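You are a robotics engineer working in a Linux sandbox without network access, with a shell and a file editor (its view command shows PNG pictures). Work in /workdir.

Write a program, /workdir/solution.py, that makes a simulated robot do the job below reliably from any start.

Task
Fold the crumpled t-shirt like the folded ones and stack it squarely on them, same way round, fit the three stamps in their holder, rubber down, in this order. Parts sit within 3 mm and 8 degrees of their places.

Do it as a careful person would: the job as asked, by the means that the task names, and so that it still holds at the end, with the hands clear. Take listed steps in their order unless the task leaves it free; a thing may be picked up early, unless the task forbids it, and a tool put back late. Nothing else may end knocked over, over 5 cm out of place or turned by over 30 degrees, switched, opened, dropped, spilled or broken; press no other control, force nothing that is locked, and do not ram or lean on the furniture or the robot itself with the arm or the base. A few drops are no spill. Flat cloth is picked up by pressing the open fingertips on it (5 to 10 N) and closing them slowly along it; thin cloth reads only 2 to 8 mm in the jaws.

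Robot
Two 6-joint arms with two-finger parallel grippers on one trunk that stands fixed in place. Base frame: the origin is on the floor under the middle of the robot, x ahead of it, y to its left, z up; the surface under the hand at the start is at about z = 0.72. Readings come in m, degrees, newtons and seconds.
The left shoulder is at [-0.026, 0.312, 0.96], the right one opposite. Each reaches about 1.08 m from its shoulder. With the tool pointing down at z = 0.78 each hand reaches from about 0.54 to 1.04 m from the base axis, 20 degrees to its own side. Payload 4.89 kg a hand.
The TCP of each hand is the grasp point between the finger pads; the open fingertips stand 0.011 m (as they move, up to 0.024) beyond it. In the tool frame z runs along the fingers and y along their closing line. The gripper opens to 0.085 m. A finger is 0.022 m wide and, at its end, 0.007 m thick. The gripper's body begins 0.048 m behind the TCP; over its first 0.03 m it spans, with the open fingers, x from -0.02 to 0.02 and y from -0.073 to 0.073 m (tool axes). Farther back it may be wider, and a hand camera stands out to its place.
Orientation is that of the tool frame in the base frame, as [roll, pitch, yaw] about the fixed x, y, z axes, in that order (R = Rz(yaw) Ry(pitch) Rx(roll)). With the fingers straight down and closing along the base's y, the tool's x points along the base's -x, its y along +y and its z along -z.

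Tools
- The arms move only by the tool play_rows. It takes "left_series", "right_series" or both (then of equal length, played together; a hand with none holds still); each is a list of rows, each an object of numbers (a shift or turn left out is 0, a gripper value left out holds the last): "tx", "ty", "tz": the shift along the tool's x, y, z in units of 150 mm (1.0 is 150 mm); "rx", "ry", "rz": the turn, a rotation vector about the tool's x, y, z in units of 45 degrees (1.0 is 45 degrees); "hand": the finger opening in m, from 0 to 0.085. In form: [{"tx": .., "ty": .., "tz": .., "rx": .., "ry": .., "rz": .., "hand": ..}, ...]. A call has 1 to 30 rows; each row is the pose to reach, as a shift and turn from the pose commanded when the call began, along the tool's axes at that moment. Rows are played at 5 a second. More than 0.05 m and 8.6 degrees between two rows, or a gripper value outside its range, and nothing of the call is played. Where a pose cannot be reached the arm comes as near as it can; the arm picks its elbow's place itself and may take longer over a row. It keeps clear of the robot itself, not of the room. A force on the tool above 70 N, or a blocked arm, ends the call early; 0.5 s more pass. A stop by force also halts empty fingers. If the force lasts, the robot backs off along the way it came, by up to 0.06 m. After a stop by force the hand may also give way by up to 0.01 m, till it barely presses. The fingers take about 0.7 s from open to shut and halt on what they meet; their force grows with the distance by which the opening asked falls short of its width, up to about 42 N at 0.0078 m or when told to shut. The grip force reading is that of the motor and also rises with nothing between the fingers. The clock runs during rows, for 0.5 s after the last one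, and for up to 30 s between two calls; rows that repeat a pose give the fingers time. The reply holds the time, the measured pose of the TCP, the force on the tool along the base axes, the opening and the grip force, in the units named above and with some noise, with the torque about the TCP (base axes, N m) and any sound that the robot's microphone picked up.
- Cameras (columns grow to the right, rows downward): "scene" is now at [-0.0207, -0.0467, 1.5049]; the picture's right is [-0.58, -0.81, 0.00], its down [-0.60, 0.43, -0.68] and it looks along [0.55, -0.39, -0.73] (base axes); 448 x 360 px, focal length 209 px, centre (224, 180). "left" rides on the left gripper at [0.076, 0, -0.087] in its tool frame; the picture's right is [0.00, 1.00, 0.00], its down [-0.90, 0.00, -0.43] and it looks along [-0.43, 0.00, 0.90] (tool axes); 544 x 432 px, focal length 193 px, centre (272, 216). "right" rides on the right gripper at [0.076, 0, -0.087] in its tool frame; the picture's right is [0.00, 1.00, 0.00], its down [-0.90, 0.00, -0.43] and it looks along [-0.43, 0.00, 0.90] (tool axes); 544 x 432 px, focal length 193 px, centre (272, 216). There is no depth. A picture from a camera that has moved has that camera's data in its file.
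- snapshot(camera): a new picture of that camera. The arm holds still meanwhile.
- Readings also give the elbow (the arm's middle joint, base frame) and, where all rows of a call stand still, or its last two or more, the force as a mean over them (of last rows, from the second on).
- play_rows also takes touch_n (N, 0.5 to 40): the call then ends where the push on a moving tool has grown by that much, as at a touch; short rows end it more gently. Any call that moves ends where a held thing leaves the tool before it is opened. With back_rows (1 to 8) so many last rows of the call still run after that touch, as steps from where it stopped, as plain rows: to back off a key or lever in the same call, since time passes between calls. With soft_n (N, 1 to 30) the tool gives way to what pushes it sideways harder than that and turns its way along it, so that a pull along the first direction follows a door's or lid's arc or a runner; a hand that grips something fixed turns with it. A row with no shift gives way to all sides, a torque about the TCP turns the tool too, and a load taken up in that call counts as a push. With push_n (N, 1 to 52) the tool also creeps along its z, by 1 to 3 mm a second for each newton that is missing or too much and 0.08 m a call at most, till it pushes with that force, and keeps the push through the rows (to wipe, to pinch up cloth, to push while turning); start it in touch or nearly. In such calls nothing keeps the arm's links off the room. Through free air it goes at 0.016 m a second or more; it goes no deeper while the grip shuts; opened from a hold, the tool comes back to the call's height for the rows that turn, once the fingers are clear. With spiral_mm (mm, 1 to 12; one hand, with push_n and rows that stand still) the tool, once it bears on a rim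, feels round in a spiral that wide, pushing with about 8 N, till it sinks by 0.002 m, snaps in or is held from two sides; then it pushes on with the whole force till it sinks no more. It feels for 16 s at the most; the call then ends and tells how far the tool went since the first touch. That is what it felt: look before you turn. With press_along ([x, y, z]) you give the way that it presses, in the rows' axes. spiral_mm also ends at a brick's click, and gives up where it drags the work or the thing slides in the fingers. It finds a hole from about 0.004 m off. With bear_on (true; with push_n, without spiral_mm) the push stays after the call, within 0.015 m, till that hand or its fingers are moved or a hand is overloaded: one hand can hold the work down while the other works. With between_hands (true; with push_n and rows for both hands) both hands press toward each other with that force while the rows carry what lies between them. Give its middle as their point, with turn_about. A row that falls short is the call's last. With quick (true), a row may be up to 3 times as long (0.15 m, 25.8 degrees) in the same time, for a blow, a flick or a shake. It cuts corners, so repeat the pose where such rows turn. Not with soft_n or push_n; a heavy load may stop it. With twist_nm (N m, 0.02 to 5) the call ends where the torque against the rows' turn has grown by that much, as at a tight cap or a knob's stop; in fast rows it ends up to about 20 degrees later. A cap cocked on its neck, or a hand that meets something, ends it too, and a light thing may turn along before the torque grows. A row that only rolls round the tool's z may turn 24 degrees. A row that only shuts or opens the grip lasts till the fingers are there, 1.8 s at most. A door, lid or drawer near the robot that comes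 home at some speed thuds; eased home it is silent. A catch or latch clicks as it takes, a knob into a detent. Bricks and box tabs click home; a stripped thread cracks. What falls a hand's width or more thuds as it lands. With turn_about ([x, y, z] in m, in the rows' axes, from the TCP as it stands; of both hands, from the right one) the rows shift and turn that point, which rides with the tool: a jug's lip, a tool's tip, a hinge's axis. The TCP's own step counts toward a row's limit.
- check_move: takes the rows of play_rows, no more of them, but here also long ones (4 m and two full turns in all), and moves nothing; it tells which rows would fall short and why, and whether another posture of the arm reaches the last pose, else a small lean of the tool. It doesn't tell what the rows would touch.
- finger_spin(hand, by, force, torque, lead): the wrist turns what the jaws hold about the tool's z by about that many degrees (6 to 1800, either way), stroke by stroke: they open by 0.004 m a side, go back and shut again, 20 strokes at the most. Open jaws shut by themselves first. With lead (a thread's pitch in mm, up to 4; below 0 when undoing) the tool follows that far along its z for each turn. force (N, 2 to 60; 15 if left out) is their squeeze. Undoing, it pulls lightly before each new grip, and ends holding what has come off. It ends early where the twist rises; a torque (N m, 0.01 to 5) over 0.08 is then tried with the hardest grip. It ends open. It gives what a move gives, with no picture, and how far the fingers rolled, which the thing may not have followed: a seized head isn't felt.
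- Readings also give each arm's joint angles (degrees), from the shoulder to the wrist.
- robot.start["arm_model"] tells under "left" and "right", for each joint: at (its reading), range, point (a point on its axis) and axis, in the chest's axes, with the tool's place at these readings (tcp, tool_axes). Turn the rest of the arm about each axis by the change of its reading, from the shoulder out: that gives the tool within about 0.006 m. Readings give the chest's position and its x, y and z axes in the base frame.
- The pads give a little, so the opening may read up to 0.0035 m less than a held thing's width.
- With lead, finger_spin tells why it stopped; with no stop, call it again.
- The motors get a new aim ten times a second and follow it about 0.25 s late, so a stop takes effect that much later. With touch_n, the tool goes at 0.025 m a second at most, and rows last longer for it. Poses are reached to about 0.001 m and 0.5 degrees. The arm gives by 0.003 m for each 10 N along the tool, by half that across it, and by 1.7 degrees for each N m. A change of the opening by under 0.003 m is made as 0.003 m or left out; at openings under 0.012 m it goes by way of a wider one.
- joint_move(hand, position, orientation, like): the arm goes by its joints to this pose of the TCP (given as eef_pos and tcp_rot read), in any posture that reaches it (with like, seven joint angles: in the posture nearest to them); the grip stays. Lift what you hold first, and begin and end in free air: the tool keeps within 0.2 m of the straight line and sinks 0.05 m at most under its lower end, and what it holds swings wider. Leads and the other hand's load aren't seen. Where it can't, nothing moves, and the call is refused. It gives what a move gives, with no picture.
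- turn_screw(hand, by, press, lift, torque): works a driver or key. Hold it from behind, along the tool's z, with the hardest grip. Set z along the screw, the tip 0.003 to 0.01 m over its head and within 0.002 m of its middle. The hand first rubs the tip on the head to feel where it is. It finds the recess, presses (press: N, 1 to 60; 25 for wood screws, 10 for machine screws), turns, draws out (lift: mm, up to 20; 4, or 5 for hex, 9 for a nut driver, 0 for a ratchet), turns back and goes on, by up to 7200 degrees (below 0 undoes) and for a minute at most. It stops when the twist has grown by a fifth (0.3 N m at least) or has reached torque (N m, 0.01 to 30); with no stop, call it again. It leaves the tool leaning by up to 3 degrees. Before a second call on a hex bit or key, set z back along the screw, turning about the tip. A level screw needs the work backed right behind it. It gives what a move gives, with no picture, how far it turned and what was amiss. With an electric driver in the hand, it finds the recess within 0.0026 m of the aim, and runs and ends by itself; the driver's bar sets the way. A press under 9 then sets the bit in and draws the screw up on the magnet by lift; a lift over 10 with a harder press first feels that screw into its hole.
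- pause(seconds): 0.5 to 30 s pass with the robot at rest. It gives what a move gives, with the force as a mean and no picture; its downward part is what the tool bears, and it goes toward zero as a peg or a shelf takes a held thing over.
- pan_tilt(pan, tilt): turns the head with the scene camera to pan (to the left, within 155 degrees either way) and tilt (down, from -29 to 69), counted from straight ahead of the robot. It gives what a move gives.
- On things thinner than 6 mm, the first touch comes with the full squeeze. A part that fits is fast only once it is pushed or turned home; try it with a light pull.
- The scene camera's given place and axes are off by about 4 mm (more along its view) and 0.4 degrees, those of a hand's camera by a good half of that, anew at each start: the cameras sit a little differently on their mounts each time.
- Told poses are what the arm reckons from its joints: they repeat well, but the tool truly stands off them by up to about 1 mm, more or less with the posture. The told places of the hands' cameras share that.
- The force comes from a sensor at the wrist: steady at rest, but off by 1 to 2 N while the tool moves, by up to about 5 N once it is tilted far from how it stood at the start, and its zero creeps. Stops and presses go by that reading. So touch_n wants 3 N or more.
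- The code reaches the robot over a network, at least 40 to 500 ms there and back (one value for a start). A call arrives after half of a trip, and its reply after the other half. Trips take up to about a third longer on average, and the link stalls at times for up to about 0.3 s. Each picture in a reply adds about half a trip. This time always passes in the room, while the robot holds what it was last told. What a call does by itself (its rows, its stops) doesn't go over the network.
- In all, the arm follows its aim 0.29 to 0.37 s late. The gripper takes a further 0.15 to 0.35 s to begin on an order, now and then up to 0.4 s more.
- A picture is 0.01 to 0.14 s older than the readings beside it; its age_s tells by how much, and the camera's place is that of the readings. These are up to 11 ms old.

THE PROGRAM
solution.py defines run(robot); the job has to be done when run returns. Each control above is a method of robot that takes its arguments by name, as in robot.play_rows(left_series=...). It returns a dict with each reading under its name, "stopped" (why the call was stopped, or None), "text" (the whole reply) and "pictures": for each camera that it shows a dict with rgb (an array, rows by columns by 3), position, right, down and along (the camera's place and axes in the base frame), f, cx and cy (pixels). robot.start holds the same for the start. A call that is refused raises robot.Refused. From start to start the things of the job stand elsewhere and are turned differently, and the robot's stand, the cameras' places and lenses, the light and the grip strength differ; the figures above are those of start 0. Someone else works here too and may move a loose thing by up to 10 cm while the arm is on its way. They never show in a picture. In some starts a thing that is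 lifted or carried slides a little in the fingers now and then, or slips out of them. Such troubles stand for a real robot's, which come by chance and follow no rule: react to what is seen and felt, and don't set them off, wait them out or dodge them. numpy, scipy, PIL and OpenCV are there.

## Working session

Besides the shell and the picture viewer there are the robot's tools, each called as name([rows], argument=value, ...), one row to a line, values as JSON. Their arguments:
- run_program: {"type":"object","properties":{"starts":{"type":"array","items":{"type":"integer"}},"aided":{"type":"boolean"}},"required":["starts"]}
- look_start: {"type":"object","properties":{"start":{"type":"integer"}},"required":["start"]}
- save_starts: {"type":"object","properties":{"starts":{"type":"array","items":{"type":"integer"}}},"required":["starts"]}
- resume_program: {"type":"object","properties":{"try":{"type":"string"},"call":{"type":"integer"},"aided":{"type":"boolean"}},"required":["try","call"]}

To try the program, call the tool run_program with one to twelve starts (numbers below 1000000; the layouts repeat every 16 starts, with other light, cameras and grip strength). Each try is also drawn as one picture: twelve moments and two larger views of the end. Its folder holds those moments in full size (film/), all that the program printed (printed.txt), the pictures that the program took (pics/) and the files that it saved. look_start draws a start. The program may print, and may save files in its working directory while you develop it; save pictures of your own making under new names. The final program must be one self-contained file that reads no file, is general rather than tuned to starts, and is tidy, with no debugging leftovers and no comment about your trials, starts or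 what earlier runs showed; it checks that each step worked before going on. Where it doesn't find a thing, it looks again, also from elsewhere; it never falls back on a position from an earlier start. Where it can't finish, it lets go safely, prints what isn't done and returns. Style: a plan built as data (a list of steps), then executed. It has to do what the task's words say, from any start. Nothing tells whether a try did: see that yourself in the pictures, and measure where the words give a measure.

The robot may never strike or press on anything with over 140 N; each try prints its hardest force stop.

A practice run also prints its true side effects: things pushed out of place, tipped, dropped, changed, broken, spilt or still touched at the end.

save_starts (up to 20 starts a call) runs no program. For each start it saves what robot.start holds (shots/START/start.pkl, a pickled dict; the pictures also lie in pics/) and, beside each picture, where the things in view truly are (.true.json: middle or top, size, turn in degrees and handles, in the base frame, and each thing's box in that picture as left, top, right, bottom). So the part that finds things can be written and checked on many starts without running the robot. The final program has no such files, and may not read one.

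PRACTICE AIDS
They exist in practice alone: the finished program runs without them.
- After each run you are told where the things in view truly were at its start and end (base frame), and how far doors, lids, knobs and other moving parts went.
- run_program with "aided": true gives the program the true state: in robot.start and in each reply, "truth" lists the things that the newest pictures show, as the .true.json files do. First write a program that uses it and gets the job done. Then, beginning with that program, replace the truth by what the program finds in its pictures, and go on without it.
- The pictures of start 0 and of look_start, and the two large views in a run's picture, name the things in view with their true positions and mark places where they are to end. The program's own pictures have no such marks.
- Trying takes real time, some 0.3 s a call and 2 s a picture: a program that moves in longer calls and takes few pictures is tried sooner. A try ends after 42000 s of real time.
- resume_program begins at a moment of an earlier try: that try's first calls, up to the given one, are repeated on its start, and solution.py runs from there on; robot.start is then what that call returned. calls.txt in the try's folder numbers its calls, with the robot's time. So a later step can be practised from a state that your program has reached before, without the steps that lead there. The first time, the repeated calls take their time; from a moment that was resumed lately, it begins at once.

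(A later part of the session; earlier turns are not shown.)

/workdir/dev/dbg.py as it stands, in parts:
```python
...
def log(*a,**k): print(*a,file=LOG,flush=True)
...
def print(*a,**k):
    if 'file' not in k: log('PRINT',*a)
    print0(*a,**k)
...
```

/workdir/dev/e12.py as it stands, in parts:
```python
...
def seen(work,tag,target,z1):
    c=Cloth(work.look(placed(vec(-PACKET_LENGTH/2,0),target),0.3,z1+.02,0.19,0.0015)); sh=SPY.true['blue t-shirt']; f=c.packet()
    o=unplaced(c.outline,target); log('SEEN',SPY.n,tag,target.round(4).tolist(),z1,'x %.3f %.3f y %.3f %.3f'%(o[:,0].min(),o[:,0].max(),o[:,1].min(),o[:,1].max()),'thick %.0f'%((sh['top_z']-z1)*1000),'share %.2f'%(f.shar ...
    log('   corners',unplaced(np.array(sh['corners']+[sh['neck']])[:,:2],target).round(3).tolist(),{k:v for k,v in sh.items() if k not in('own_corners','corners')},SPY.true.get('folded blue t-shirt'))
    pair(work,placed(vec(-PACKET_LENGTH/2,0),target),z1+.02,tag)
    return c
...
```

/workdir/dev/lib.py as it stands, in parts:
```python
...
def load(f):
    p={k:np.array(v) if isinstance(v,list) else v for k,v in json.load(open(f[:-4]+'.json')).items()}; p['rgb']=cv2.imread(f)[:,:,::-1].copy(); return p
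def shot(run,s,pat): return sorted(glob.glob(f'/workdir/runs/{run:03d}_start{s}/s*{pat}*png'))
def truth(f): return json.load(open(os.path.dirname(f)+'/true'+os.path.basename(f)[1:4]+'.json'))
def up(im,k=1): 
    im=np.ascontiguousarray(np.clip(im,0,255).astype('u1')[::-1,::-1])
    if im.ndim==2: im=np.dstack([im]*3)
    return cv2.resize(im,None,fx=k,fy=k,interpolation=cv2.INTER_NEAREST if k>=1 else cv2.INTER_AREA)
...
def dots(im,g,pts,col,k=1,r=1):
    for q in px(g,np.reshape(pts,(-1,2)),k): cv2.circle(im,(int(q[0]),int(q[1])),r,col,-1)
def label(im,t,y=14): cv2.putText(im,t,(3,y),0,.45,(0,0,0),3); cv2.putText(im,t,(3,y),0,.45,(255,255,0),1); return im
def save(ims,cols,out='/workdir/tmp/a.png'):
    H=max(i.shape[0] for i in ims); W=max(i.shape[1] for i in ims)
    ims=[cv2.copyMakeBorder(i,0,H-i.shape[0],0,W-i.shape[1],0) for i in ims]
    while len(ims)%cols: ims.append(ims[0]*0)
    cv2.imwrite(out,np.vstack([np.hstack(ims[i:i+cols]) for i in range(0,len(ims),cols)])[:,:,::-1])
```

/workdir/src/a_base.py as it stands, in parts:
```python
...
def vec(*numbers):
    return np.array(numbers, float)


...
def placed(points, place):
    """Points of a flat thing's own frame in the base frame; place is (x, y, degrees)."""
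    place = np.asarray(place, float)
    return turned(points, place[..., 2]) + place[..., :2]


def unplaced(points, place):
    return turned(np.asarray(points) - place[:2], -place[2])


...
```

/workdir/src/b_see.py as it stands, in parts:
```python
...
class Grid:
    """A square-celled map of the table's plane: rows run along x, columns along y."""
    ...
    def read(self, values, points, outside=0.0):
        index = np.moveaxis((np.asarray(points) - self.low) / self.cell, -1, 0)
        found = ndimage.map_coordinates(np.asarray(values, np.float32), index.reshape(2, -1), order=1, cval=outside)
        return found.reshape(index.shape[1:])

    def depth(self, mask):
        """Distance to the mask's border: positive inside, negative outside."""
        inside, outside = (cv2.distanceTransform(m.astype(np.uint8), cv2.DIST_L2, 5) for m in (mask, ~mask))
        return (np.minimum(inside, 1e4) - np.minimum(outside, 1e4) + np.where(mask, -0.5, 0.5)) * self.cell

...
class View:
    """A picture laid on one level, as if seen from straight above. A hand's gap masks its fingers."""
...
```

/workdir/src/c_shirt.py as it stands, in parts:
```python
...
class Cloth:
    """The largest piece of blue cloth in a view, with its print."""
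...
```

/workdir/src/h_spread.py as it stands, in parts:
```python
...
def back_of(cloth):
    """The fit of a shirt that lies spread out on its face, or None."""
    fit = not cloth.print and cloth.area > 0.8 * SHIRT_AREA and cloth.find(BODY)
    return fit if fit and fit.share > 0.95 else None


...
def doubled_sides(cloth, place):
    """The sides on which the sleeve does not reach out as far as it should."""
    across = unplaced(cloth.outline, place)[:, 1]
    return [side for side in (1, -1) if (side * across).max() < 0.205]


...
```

run_program(starts=[48,50,57,54,62,53], aided=true)

```text
start 48: the program ran to its end; ended at 515 s after 181 calls; force stops 0; side effects: none; picture: runs/020_start48/film.png
truly, at the start (base frame, m): blue t-shirt middle [0.462, -0.886, 0.755], its own corners (two of the hem, then the upper outer ends) [[0.417, -0.899, 0.723], [0.459, -0.899, 0.721], [0.518, -0.95, 0.721], [0.425, -0.788, 0.721]], the middle of its top edge [0.512, -0.863, 0.726], 20% lying open; square stamp middle [0.444, -0.35, 0.736], turned 171.0 degrees; round stamp middle [0.57, -0.093, 0.736], turned -84.0 degrees; oblong stamp middle [0.559, -0.271, 0.736], turned -21.0 degrees; folded blue t-shirt middle [0.376, -0.15, 0.751], turned -89.0 degrees; folded blue t-shirt middle [0.387, -0.157, 0.73], turned -91.0 degrees
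truly, at the end (base frame, m): blue t-shirt middle [0.378, -0.141, 0.777], its own corners (two of the hem, then the upper outer ends) [[0.465, -0.127, 0.796], [0.47, -0.194, 0.773], [0.413, -0.095, 0.781], [0.402, -0.184, 0.773]], the middle of its top edge [0.478, -0.149, 0.776], 25% lying open; square stamp middle [0.654, -0.077, 0.742], turned -180.0 degrees; round stamp middle [0.655, -0.155, 0.742], turned -83.0 degrees; oblong stamp middle [0.655, -0.229, 0.742], turned -90.0 degrees
All steps are done.

start 50: the program ran to its end; ended at 418 s after 183 calls; force stops 0; side effects: none; picture: runs/020_start50/film.png
truly, at the start (base frame, m): blue t-shirt middle [0.385, -0.039, 0.755], its own corners (two of the hem, then the upper outer ends) [[0.339, -0.042, 0.723], [0.379, -0.051, 0.721], [0.426, -0.114, 0.721], [0.372, 0.064, 0.721]], the middle of its top edge [0.439, -0.029, 0.726], 21% lying open; square stamp middle [0.56, 0.57, 0.736], turned -78.0 degrees; round stamp middle [0.568, 0.74, 0.736], turned -101.0 degrees; oblong stamp middle [0.68, 0.457, 0.736], turned 18.0 degrees; folded blue t-shirt middle [0.382, 0.668, 0.751], turned -86.0 degrees; folded blue t-shirt middle [0.395, 0.663, 0.73], turned -89.0 degrees
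truly, at the end (base frame, m): blue t-shirt middle [0.387, 0.674, 0.777], its own corners (two of the hem, then the upper outer ends) [[0.489, 0.698, 0.781], [0.482, 0.657, 0.782], [0.371, 0.628, 0.771], [0.373, 0.717, 0.781]], the middle of its top edge [0.481, 0.671, 0.784], 24% lying open; square stamp middle [0.655, 0.725, 0.742], turned -90.0 degrees; round stamp middle [0.656, 0.645, 0.742], turned -101.0 degrees; oblong stamp middle [0.654, 0.57, 0.742], turned 90.0 degrees
All steps are done.

start 57: the program ran to its end; ended at 649 s after 239 calls; force stops 0; side effects: none; picture: runs/020_start57/film.png
truly, at the start (base frame, m): blue t-shirt middle [0.364, -0.062, 0.755], its own corners (two of the hem, then the upper outer ends) [[0.318, -0.063, 0.723], [0.358, -0.074, 0.721], [0.402, -0.139, 0.721], [0.355, 0.042, 0.721]], the middle of its top edge [0.418, -0.053, 0.726], 21% lying open; square stamp middle [0.424, 0.517, 0.736], turned -64.0 degrees; round stamp middle [0.523, 0.738, 0.736], turned -113.0 degrees; oblong stamp middle [0.55, 0.418, 0.736], turned 35.0 degrees; folded blue t-shirt middle [0.333, 0.703, 0.751], turned -89.0 degrees; folded blue t-shirt middle [0.344, 0.696, 0.73], turned -91.0 degrees; gift crate leaflet middle [0.641, -0.23, 0.853], turned 90.0 degrees; short divider middle [0.83, -0.075, 0.751], turned 180.0 degrees; short divider middle [0.83, -0.135, 0.751], turned 180.0 degrees
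truly, at the end (base frame, m): blue t-shirt middle [0.334, 0.71, 0.777], its own corners (two of the hem, then the upper outer ends) [[0.386, 0.725, 0.763], [0.426, 0.662, 0.774], [0.331, 0.703, 0.774], [0.329, 0.779, 0.783]], the middle of its top edge [0.423, 0.696, 0.768], 25% lying open; square stamp middle [0.605, 0.775, 0.742], turned -90.0 degrees; round stamp middle [0.605, 0.695, 0.742], turned -112.0 degrees; oblong stamp middle [0.604, 0.62, 0.742], turned 90.0 degrees
fold in the other side: a move ended early (out of reach)
All steps are done.

start 54: the program ran to its end; ended at 576 s after 250 calls; force stops 0; side effects: none; picture: runs/020_start54/film.png
truly, at the start (base frame, m): blue t-shirt middle [0.852, -0.318, 0.755], its own corners (two of the hem, then the upper outer ends) [[0.816, -0.346, 0.723], [0.854, -0.331, 0.721], [0.928, -0.357, 0.721], [0.783, -0.24, 0.721]], the middle of its top edge [0.891, -0.279, 0.726], 21% lying open; square stamp middle [0.684, 0.273, 0.736], turned -48.0 degrees; round stamp middle [0.445, 0.363, 0.736], turned -51.0 degrees; oblong stamp middle [0.535, 0.168, 0.736], turned -61.0 degrees; folded blue t-shirt middle [0.339, 0.203, 0.751], turned -44.0 degrees; folded blue t-shirt middle [0.352, 0.205, 0.73], turned -46.0 degrees
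truly, at the end (base frame, m): blue t-shirt middle [0.821, -0.027, 0.733], its own corners (two of the hem, then the upper outer ends) [[0.945, -0.026, 0.729], [0.868, -0.102, 0.728], [0.867, -0.01, 0.729], [0.846, -0.043, 0.727]], the middle of its top edge [0.913, -0.095, 0.722], 29% lying open; square stamp middle [0.481, 0.445, 0.742], turned -45.0 degrees; round stamp middle [0.537, 0.388, 0.742], turned -51.0 degrees; oblong stamp middle [0.59, 0.336, 0.742], turned -45.0 degrees
stack the shirt on the pile: the shirt no longer lies as it was seen
stack the shirt on the pile: the shirt no longer lies as it was seen
stack the shirt on the pile: the shirt no longer lies as it was seen
stack the shirt on the pile: the shirt no longer lies as it was seen
Not done: stack the shirt on the pile

start 62: the program ran to its end; ended at 697 s after 200 calls; force stops 0; side effects: none; picture: runs/020_start62/film.png
truly, at the start (base frame, m): blue t-shirt middle [0.41, -0.075, 0.755], its own corners (two of the hem, then the upper outer ends) [[0.364, -0.077, 0.723], [0.404, -0.087, 0.721], [0.45, -0.151, 0.721], [0.398, 0.028, 0.721]], the middle of its top edge [0.464, -0.065, 0.726], 21% lying open; square stamp middle [0.532, 0.336, 0.736], turned -26.0 degrees; round stamp middle [0.512, 0.667, 0.736], turned -88.0 degrees; oblong stamp middle [0.52, 0.607, 0.736], turned 100.0 degrees; folded blue t-shirt middle [0.33, 0.577, 0.751], turned -86.0 degrees; folded blue t-shirt middle [0.344, 0.572, 0.73], turned -89.0 degrees; short divider middle [0.83, -0.175, 0.751], turned 180.0 degrees; gift crate leaflet middle [0.641, -0.33, 0.853], turned 90.0 degrees
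truly, at the end (base frame, m): blue t-shirt middle [0.459, 0.11, 0.724], its own corners (two of the hem, then the upper outer ends) [[0.442, 0.36, 0.722], [0.707, 0.219, 0.722], [0.574, -0.063, 0.721], [0.28, 0.08, 0.721]], the middle of its top edge [0.353, -0.054, 0.722], 92% lying open; square stamp middle [0.717, 0.764, 0.736], turned 0.0 degrees; round stamp middle [0.512, 0.667, 0.736], turned -88.0 degrees; oblong stamp middle [0.52, 0.607, 0.736], turned 100.0 degrees
CRASH

start 53: the program ran to its end; ended at 408 s after 175 calls; force stops 0; side effects: none; picture: runs/020_start53/film.png
truly, at the start (base frame, m): blue t-shirt middle [0.376, -0.895, 0.755], its own corners (two of the hem, then the upper outer ends) [[0.33, -0.886, 0.723], [0.367, -0.905, 0.721], [0.397, -0.978, 0.721], [0.388, -0.792, 0.721]], the middle of its top edge [0.431, -0.898, 0.726], 20% lying open; square stamp middle [0.674, -0.326, 0.736], turned 61.0 degrees; round stamp middle [0.574, -0.062, 0.736], turned -96.0 degrees; oblong stamp middle [0.574, -0.209, 0.736], turned 69.0 degrees; folded blue t-shirt middle [0.383, -0.147, 0.751], turned -89.0 degrees; folded blue t-shirt middle [0.394, -0.154, 0.73], turned -91.0 degrees
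truly, at the end (base frame, m): blue t-shirt middle [0.384, -0.141, 0.779], its own corners (two of the hem, then the upper outer ends) [[0.452, -0.107, 0.783], [0.443, -0.191, 0.776], [0.423, -0.088, 0.792], [0.373, -0.087, 0.776]], the middle of its top edge [0.47, -0.134, 0.77], 23% lying open; square stamp middle [0.654, -0.076, 0.742], turned 90.0 degrees; round stamp middle [0.655, -0.155, 0.742], turned -94.0 degrees; oblong stamp middle [0.654, -0.23, 0.742], turned 90.0 degrees
All steps are done.
```

```bash
cd /workdir; grep -h -E 'SEEN|^ARC' runs/020_start*/log.txt; N=6 python dev/stk.py 20 48 50 57 54 53 && echo OK
```

```text
ARC 0.2
SEEN 86 folded [0.8382, 0.3897, 30.3662] 0.72 x -0.216 -0.010 y -0.092 0.096 thick 47 share 0.92
SEEN 105 laid [0.4823, -0.1459, 1.2745] 0.762 x -0.213 0.015 y -0.086 0.109 thick 44 share 0.93
SEEN 118 pats [0.4823, -0.1459, 1.2745] 0.762 x -0.213 0.014 y -0.087 0.109 thick 41 share 0.93
ARC 0.2
SEEN 81 folded [0.6687, 0.2626, 36.6545] 0.72 x -0.214 -0.013 y -0.088 0.089 thick 42 share 0.96
SEEN 100 laid [0.487, 0.6751, 4.1719] 0.762 x -0.215 0.011 y -0.090 0.098 thick 44 share 0.93
SEEN 113 pats [0.487, 0.6751, 4.1719] 0.762 x -0.215 0.011 y -0.091 0.097 thick 42 share 0.96
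ARC 0.36
SEEN 77 folded [0.7922, 0.4304, 33.4211] 0.72 x -0.220 -0.002 y -0.095 0.096 thick 46 share 0.97
SEEN 96 laid [0.4894, -0.1441, 1.6273] 0.762 x -0.216 0.001 y -0.082 0.094 thick 52 share 0.95
SEEN 109 pats [0.4894, -0.1441, 1.6273] 0.762 x -0.216 0.001 y -0.083 0.094 thick 41 share 0.94
ARC 0.36
SEEN 127 folded [0.913, -0.0971, -36.4194] 0.72 x -0.216 -0.010 y -0.096 0.101 thick 46 share 0.92
SEEN 144 folded [0.914, -0.1, -37.1952] 0.72 x -0.218 -0.006 y -0.096 0.102 thick 42 share 0.99
SEEN 161 folded [0.9142, -0.1002, -37.2148] 0.72 x -0.218 -0.006 y -0.096 0.101 thick 42 share 1.00
SEEN 178 folded [0.9137, -0.1002, -37.1851] 0.72 x -0.218 -0.006 y -0.096 0.102 thick 42 share 1.00
ARC 0.2
SEEN 145 folded [0.6865, 0.4544, 44.5238] 0.72 x -0.217 -0.006 y -0.092 0.118 thick 41 share 0.96
SEEN 164 laid [0.4376, 0.7078, 0.9484] 0.762 x -0.216 0.005 y -0.088 0.103 thick 44 share 0.90
SEEN 177 pats [0.4376, 0.7078, 0.9484] 0.762 x -0.216 0.004 y -0.088 0.103 thick 39 share 0.91
ARC 0.36
OK
```

View /workdir/tmp/a.png

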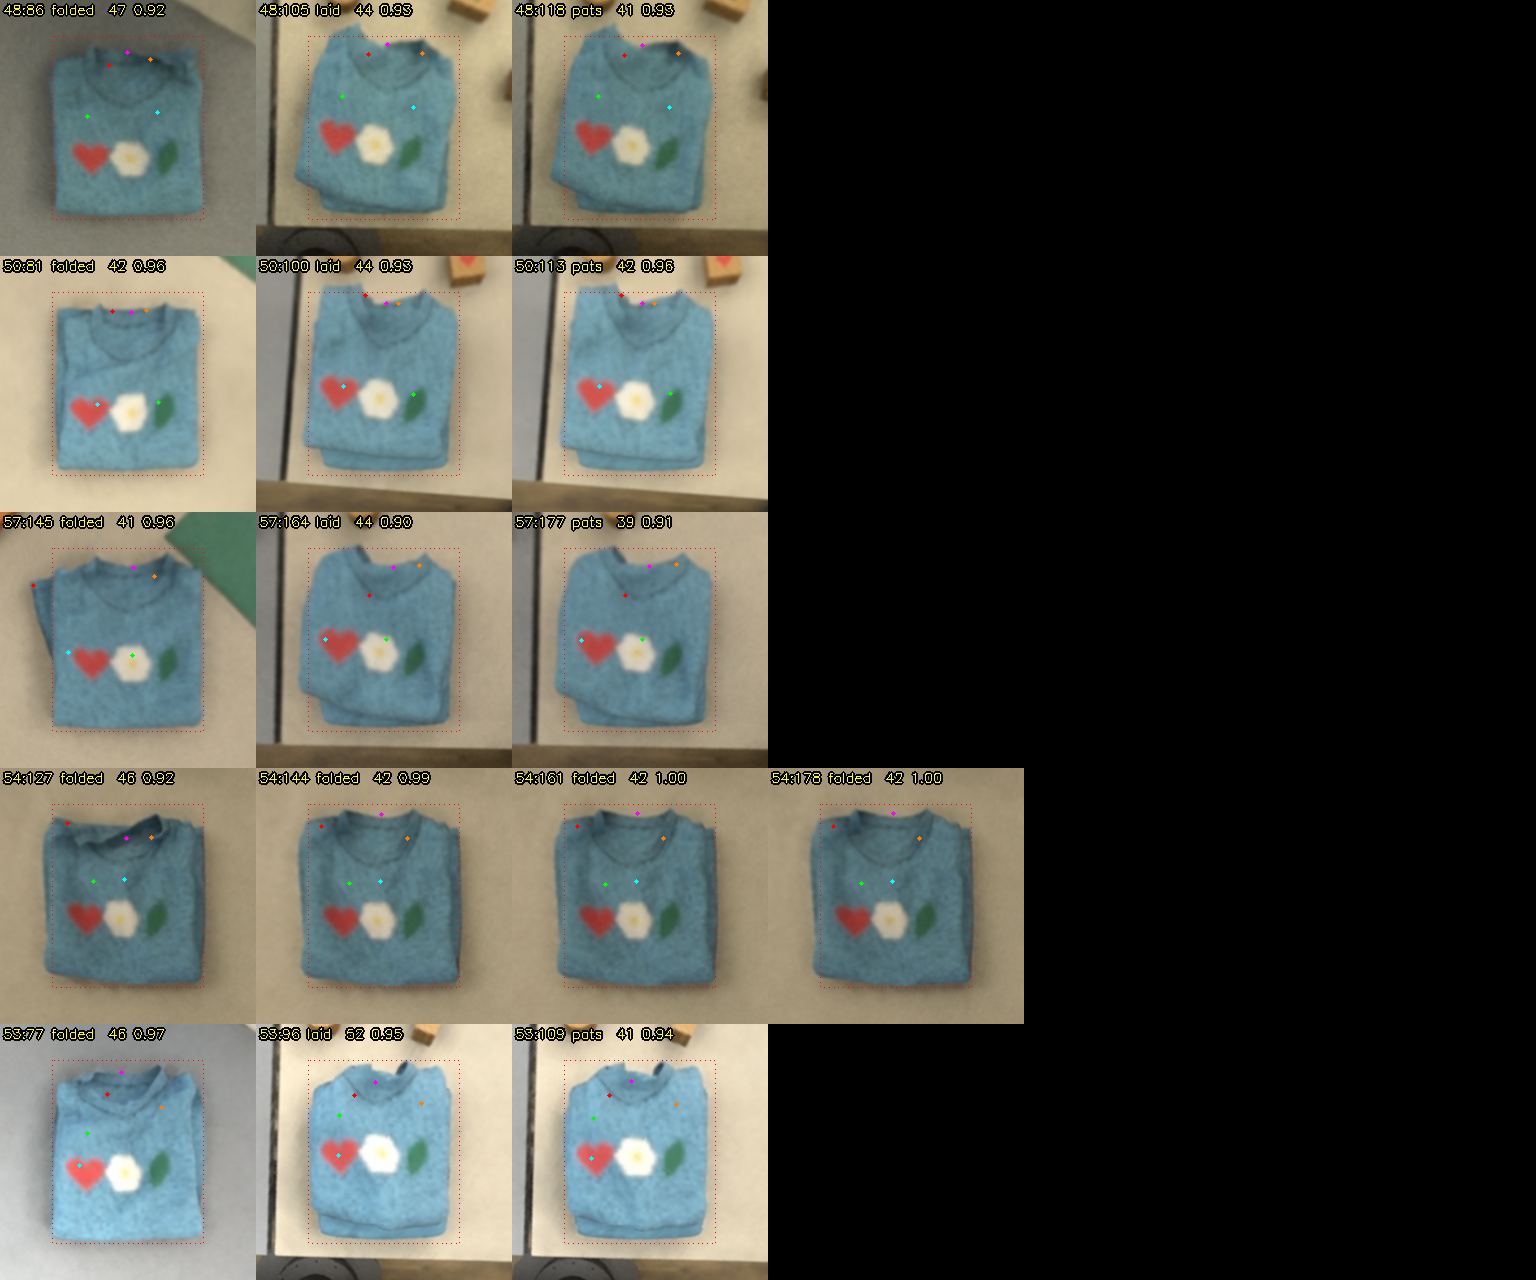

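```bash
cd /workdir; grep -h -A1 'SEEN.*pats' runs/020_start*/log.txt | grep corners | cut -c1-700; cat dev/seq.py; for s in 48 50 57 54 62 53; do echo "$s $(grep -o 'real [0-9]*' runs/020_start$s/log.txt | awk '{s+=$2} END {print s/60}') min; $(grep best_way runs/020_start$s/log.txt | awk '{printf "%s:%s ",substr($2,1,7),$4*1000}')"; done
```

```text
   corners [[-0.17, 0.112], [-0.211, -0.063], [-0.024, -0.082], [0.007, 0.068], [-0.004, -0.003]] {'name': 'blue t-shirt', 'centre': [0.378, -0.141, 0.777], 'top_z': 0.803, 'lies_open': 0.25, 'neck': [0.478, -0.149, 0.776]} {'name': 'folded blue t-shirt', 'centre': [0.376, -0.15, 0.751], 'size': [0.189, 0.229, 0.021], 'yaw': -89.0, 'tilt': 0, 'foot_top_z': [0.741, 0.762]}
   corners [[-0.185, 0.098], [-0.197, -0.072], [-0.019, -0.089], [0.002, 0.072], [-0.006, -0.004]] {'name': 'blue t-shirt', 'centre': [0.387, 0.674, 0.777], 'top_z': 0.804, 'lies_open': 0.24, 'neck': [0.481, 0.671, 0.784]} {'name': 'folded blue t-shirt', 'centre': [0.382, 0.668, 0.751], 'size': [0.189, 0.229, 0.021], 'yaw': -86.0, 'tilt': 0, 'foot_top_z': [0.741, 0.762]}
   corners [[-0.016, 0.064], [-0.179, 0.089], [-0.195, -0.074], [0.003, -0.072], [-0.019, 0.011]] {'name': 'blue t-shirt', 'centre': [0.384, -0.141, 0.779], 'top_z': 0.803, 'lies_open': 0.23, 'neck': [0.47, -0.134, 0.77]} {'name': 'folded blue t-shirt', 'centre': [0.383, -0.147, 0.751], 'size': [0.189, 0.229, 0.021], 'yaw': -89.0, 'tilt': 0, 'foot_top_z': [0.741, 0.762]}
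   corners [[-0.169, 0.099], [-0.212, -0.067], [-0.017, -0.09], [-0.001, 0.079], [-0.015, -0.012]] {'name': 'blue t-shirt', 'centre': [0.334, 0.71, 0.777], 'top_z': 0.801, 'lies_open': 0.25, 'neck': [0.423, 0.696, 0.768]} {'name': 'folded blue t-shirt', 'centre': [0.333, 0.703, 0.751], 'size': [0.189, 0.229, 0.021], 'yaw': -89.0, 'tilt': 0, 'foot_top_z': [0.741, 0.762]}
# seq.py run start [start..]: top views of the shirt at each look
exec(open('/workdir/dev/lib.py').read())
run=int(sys.argv[1]); ims=[]; N=int(os.environ.get('N',8)); K=float(os.environ.get('K',.003)); A=int(os.environ.get('A',0)); B=int(os.environ.get('B',999))
for L in sys.argv[2:]:
    fs=[f for f in sorted(set(shot(run,L,'find_shirt')+shot(run,L,'stack_shirt-look')+shot(run,L,'on_pile'))) if A<=int(os.path.basename(f)[1:4])<=B]; row=[]
    lg=open(f'/workdir/runs/{run:03d}_start{L}/log.txt').read().split('\n')
    for f in fs:
        p=load(f); n=int(os.path.basename(f)[1:4])
        if 'own' in p: c=(p['own'][:,:2].max(0)+p['own'][:,:2].min(0))/2
        else: c=(p['position']+p['along']*(p['position'][2]-.72)/-p['along'][2])[:2]+0; c=c+unit(p['position'][:2]-c)*.15
        g=Grid(c-.34,c+.34,K); v=View(p,g,.728); im=up(v.rgb)
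        i=next(k for k,l in enumerate(lg) if l.startswith('%d snap'%n)); nx=''
        for l in lg[i+1:]:
            if 'best_way' in l: nx=l.split()[1]
            if l[:1].isdigit(): break
        if 'own' in p:
            for q,col in zip(p['own'],((255,0,0),(255,128,0),(0,255,0),(0,255,255),(255,0,255))): dots(im,g,q[:2],col,1,2)
        row.append(label(label(im,'%s:%d %s'%(L,n,nx)),'%.2f %.2f'%tuple(c),im.shape[0]-5))
    while len(row)%N: row.append(row[0]*0)
    ims+=row
save(ims,N)
48 97.4333 min; draw_ou:19 draw_ou:31 broadsi:64 lay_fla:35 by_comb:71 first_w:29 first_w:1 first_w:27 carry_t:55 pat_dow:82 stamp_w:104 stamp_w:89 stamp_w:103 
50 78.3167 min; draw_ou:66 broadsi:45 lay_fla:14 by_comb:38 by_comb:-8 by_comb:28 first_w:21 first_w:12 first_w:1 carry_t:55 pat_dow:72 stamp_w:143 stamp_w:128 stamp_w:78 
57 94.2833 min; stamp_w:90 stamp_w:96 draw_ou:83 broadsi:30 lay_fla:28 first_w:8 first_w:1 first_w:-11 first_w:-11 first_w:2 first_w:22 first_w:97 first_w:101 first_w:21 carry_t:65 pat_dow:72 stamp_w:111 stamp_w:122 stamp_w:132 
54 75.1833 min; stamp_w:68 stamp_w:67 draw_ou:46 broadsi:40 lay_fla:26 first_w:37 first_w:-83 first_w:25 first_w:26 carry_t:27 carry_t:20 carry_t:22 carry_t:21 stamp_w:88 stamp_w:103 stamp_w:104 
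62 126.55 min; stamp_w:86 draw_ou:45 broadsi:32 lay_fla:-27 draw_ou:52 broadsi:33 draw_ou:-76 draw_ou:42 broadsi:17 lay_fla:25 draw_ou:12 broadsi:33 lay_fla:31 by_comb:26 by_comb:-6 by_comb:24 by_comb:50 lay_fla:14 by_comb:10 by_comb:4 by_comb:44 by_comb:-16 lay_fla:25 by_comb:11 lay_fla:8 
53 80.1333 min; draw_ou:31 broadsi:66 lay_fla:34 by_comb:46 first_w:35 first_w:8 first_w:8 carry_t:61 pat_dow:87 stamp_w:89 stamp_w:107 stamp_w:82 
```

```bash
cd /workdir
N=10 K=.0033 python dev/seq.py 20 62 48 50 53 && echo OK
```

```text
OK
```

View /workdir/tmp/a.png

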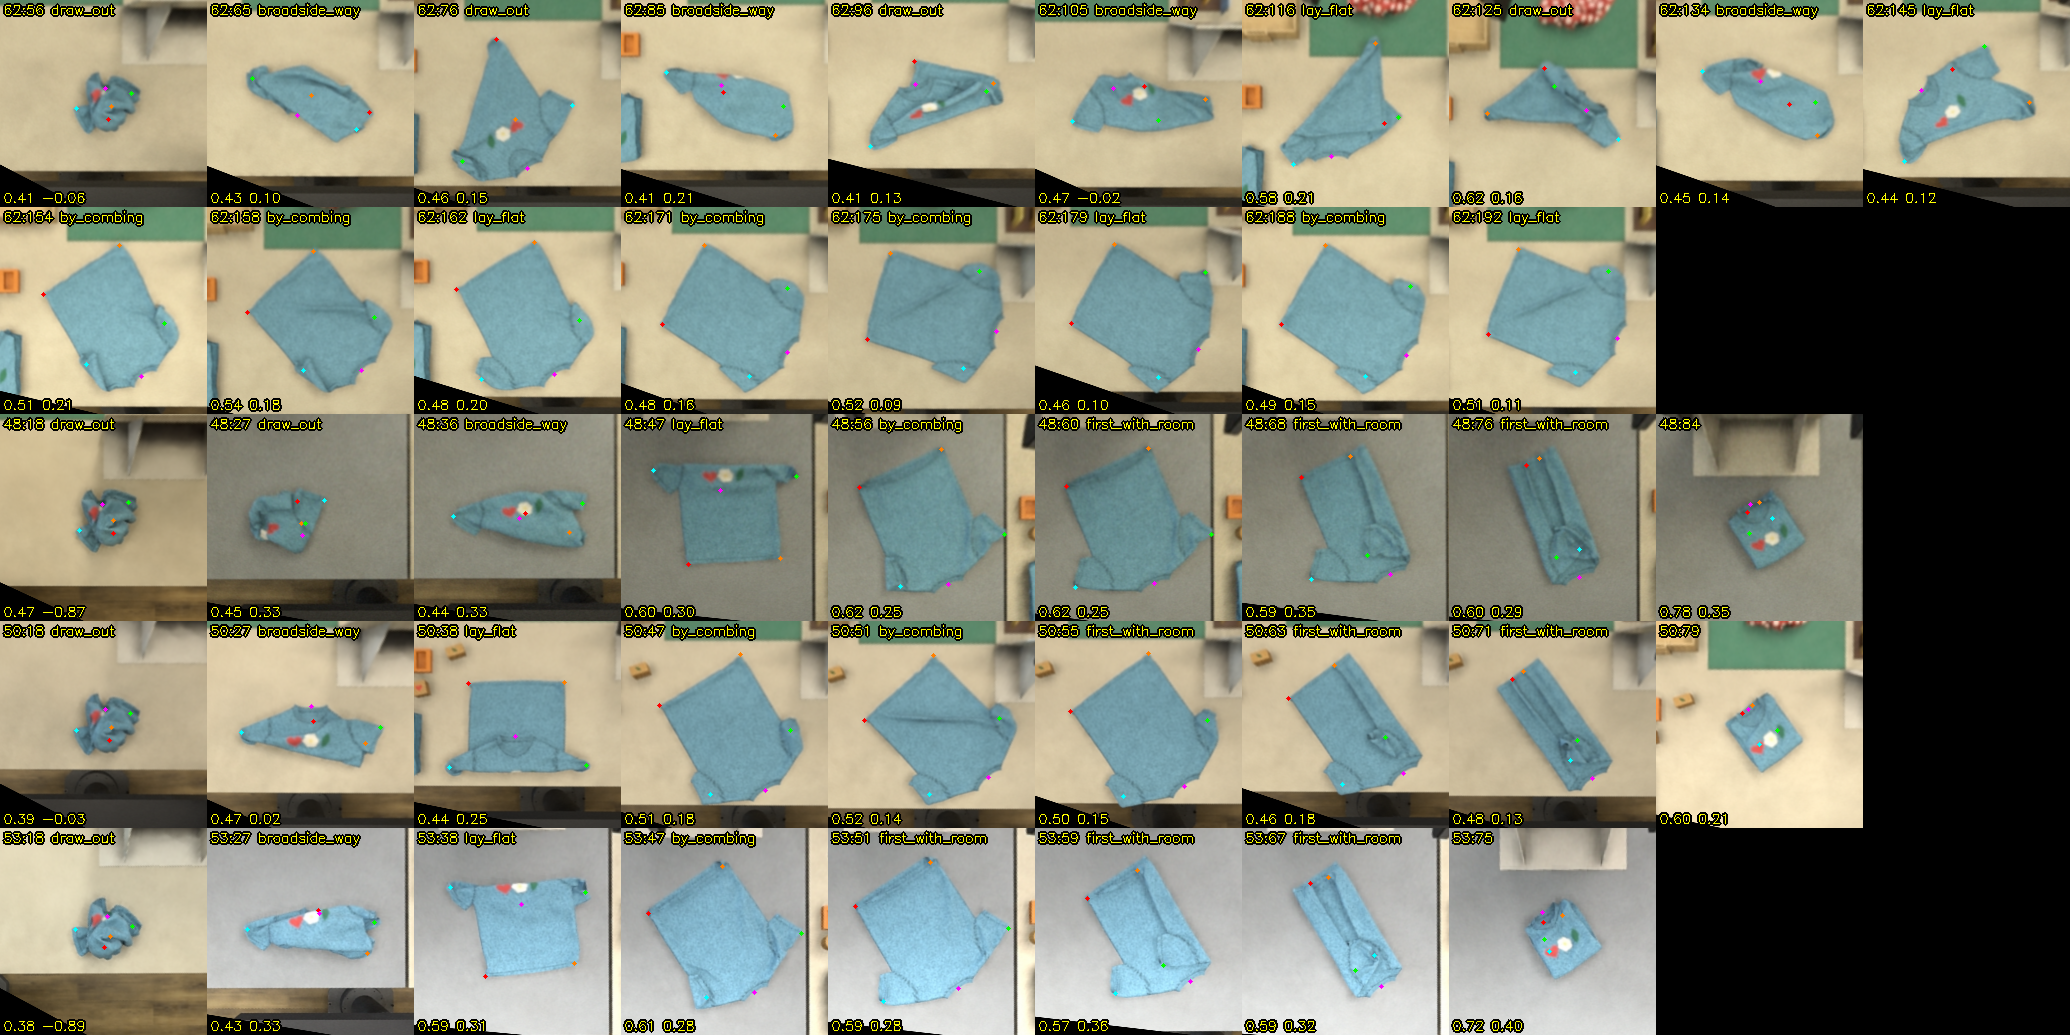

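```bash
cd /workdir; cat > tmp/t10.py <<'EOF'
exec(open('/workdir/dev/lib.py').read())
import re
class G2:
    def __init__(s,pl,lo,hi,c,sd): g=Grid(lo,hi,c); s.own=g; s.points=placed(g.points*(1,sd),pl); s.cell=c
ims=[]
for run in (12,14,18,20):
  for d in sorted(glob.glob(f'/workdir/runs/{run:03d}_start*')):
    lg=open(d+'/log.txt').read().split('\n'); last=None
    for f in sorted(glob.glob(d+'/s*find_shirt*png')):
        n=int(os.path.basename(f)[1:4]); p=load(f); t=truth(f).get('blue t-shirt',{})
        if t.get('lies_open',0)<.85 or 'own' not in p: continue
        c=(p['own'][:,:2].max(0)+p['own'][:,:2].min(0))/2; cl=Cloth(View(p,Grid(c-.34,c+.34,.002),.728,.085)); fit=back_of(cl)
        if not fit: continue
        for sd in doubled_sides(cl,fit.place):
            g=G2(fit.place,(-.24,.06),(.0,.25),.00125,sd); im=up(View(p,g,.728).rgb)
            v=cl.view; own=unplaced(cl.grid.points,fit.place)*(1,sd); zone=(own[...,0]>-.17)&(own[...,0]<-.05)&(own[...,1]>.09)&(cl.grid.depth(cl.mask)>.012)
            w=(cl.grid.depth(cl.mask)>.004).astype('f4'); fine,co=(cv2.GaussianBlur(v.light*w,(0,0),s/.002)/np.maximum(cv2.GaussianBlur(w,(0,0),s/.002),1e-3) for s in (.002,.012)); dd=(fine-co)[zone]
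            ims.append(label(label(im,'%d:%s:%d'%(run,d.split('start')[1],n)),'%.0f %.0f %.0f'%(1000*dd.std(),1000*np.percentile(dd,97),1000*np.percentile(dd,3)),186))
            for q in p['own'][2:4]: dots(im,g.own,unplaced(q[:2],fit.place)*(1,sd),(255,0,0) if q[2]>.7235 else (0,255,0),1,2)
save(ims,12); print('OK')
EOF
python tmp/t10.py
```

```text
OK
```

View /workdir/tmp/a.png

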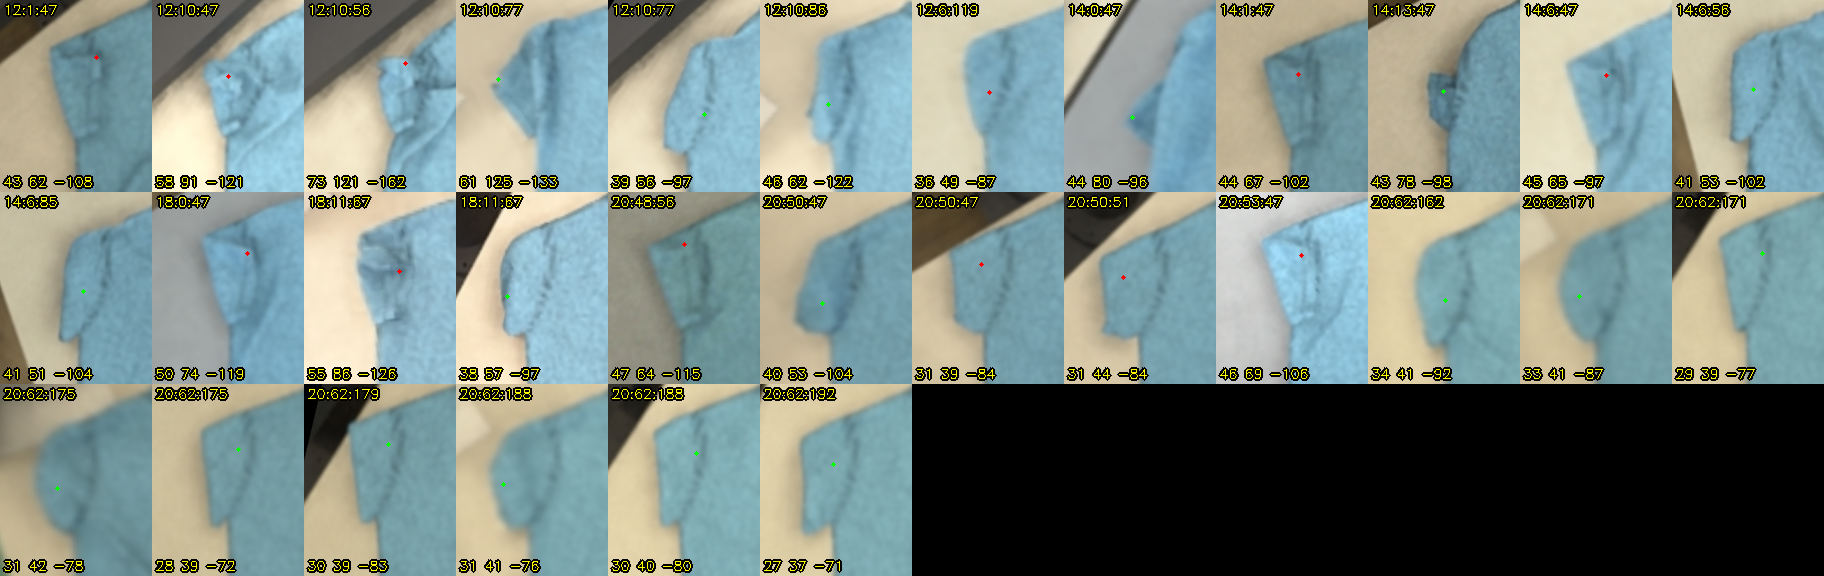

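```bash
cd /workdir; python - <<'EOF'
s=open('tmp/t10.py').read()
s=s.replace("            ims.append(","            o=unplaced(cl.outline,fit.place)*(1,sd); ext=lambda a,b:o[(o[:,0]>a)&(o[:,0]<b),1].max(); print(run,d.split('start')[1],n,sd,'%.0f %.0f'%(1000*ext(-.09,-.03),1000*(ext(-.09,-.03)-ext(-.2,-.15))),end=' | ')\n            ims.append(")
s=s.replace("save(ims,12)","")
exec(s)
EOF
python - <<'EOF'
exec(open('/workdir/dev/lib.py').read())
ims=[]
fs=shot(20,54,'check_cloth')[-2:]+shot(20,53,'check_cloth')[-1:]+shot(20,57,'check_cloth')[-1:]
for f in fs:
    p=load(f); h=0 if '_left' in f else 1; c=vec(*p['joints'][h][:2]); print(f,p['joints'][h]); g=Grid(c-.09,c+.09,.0005); v=View(p,g,.74,p['gap']); im=v.rgb*(.4+.6*v.seen[...,None]); ims+= [p['rgb'],up(im)]
save(ims,4); print('OK')
EOF
```

```text
/workdir/runs/020_start54/s174_right_pinch-check_cloth_unmoved.png [   0.8884   -0.0806    0.7453 -177.3      -0.1      51.9   ]
/workdir/runs/020_start54/s191_right_pinch-check_cloth_unmoved.png [   0.8888   -0.0795    0.7455 -176.8       0.1      52.3   ]
/workdir/runs/020_start53/s090_left_pinch-check_cloth_unmoved.png [   0.7672    0.4146    0.7447 -176.9      -0.3     122.6   ]
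/workdir/runs/020_start57/s158_left_pinch-check_cloth_unmoved.png [  0.6583   0.4299   0.7441 176.9      0.1    -45.4   ]
OKTraceback (most recent call last):
  File "<stdin>", line 4, in <module>
  File "<string>", line 21
    ; print('OK')
    ^
SyntaxError: invalid syntax
```

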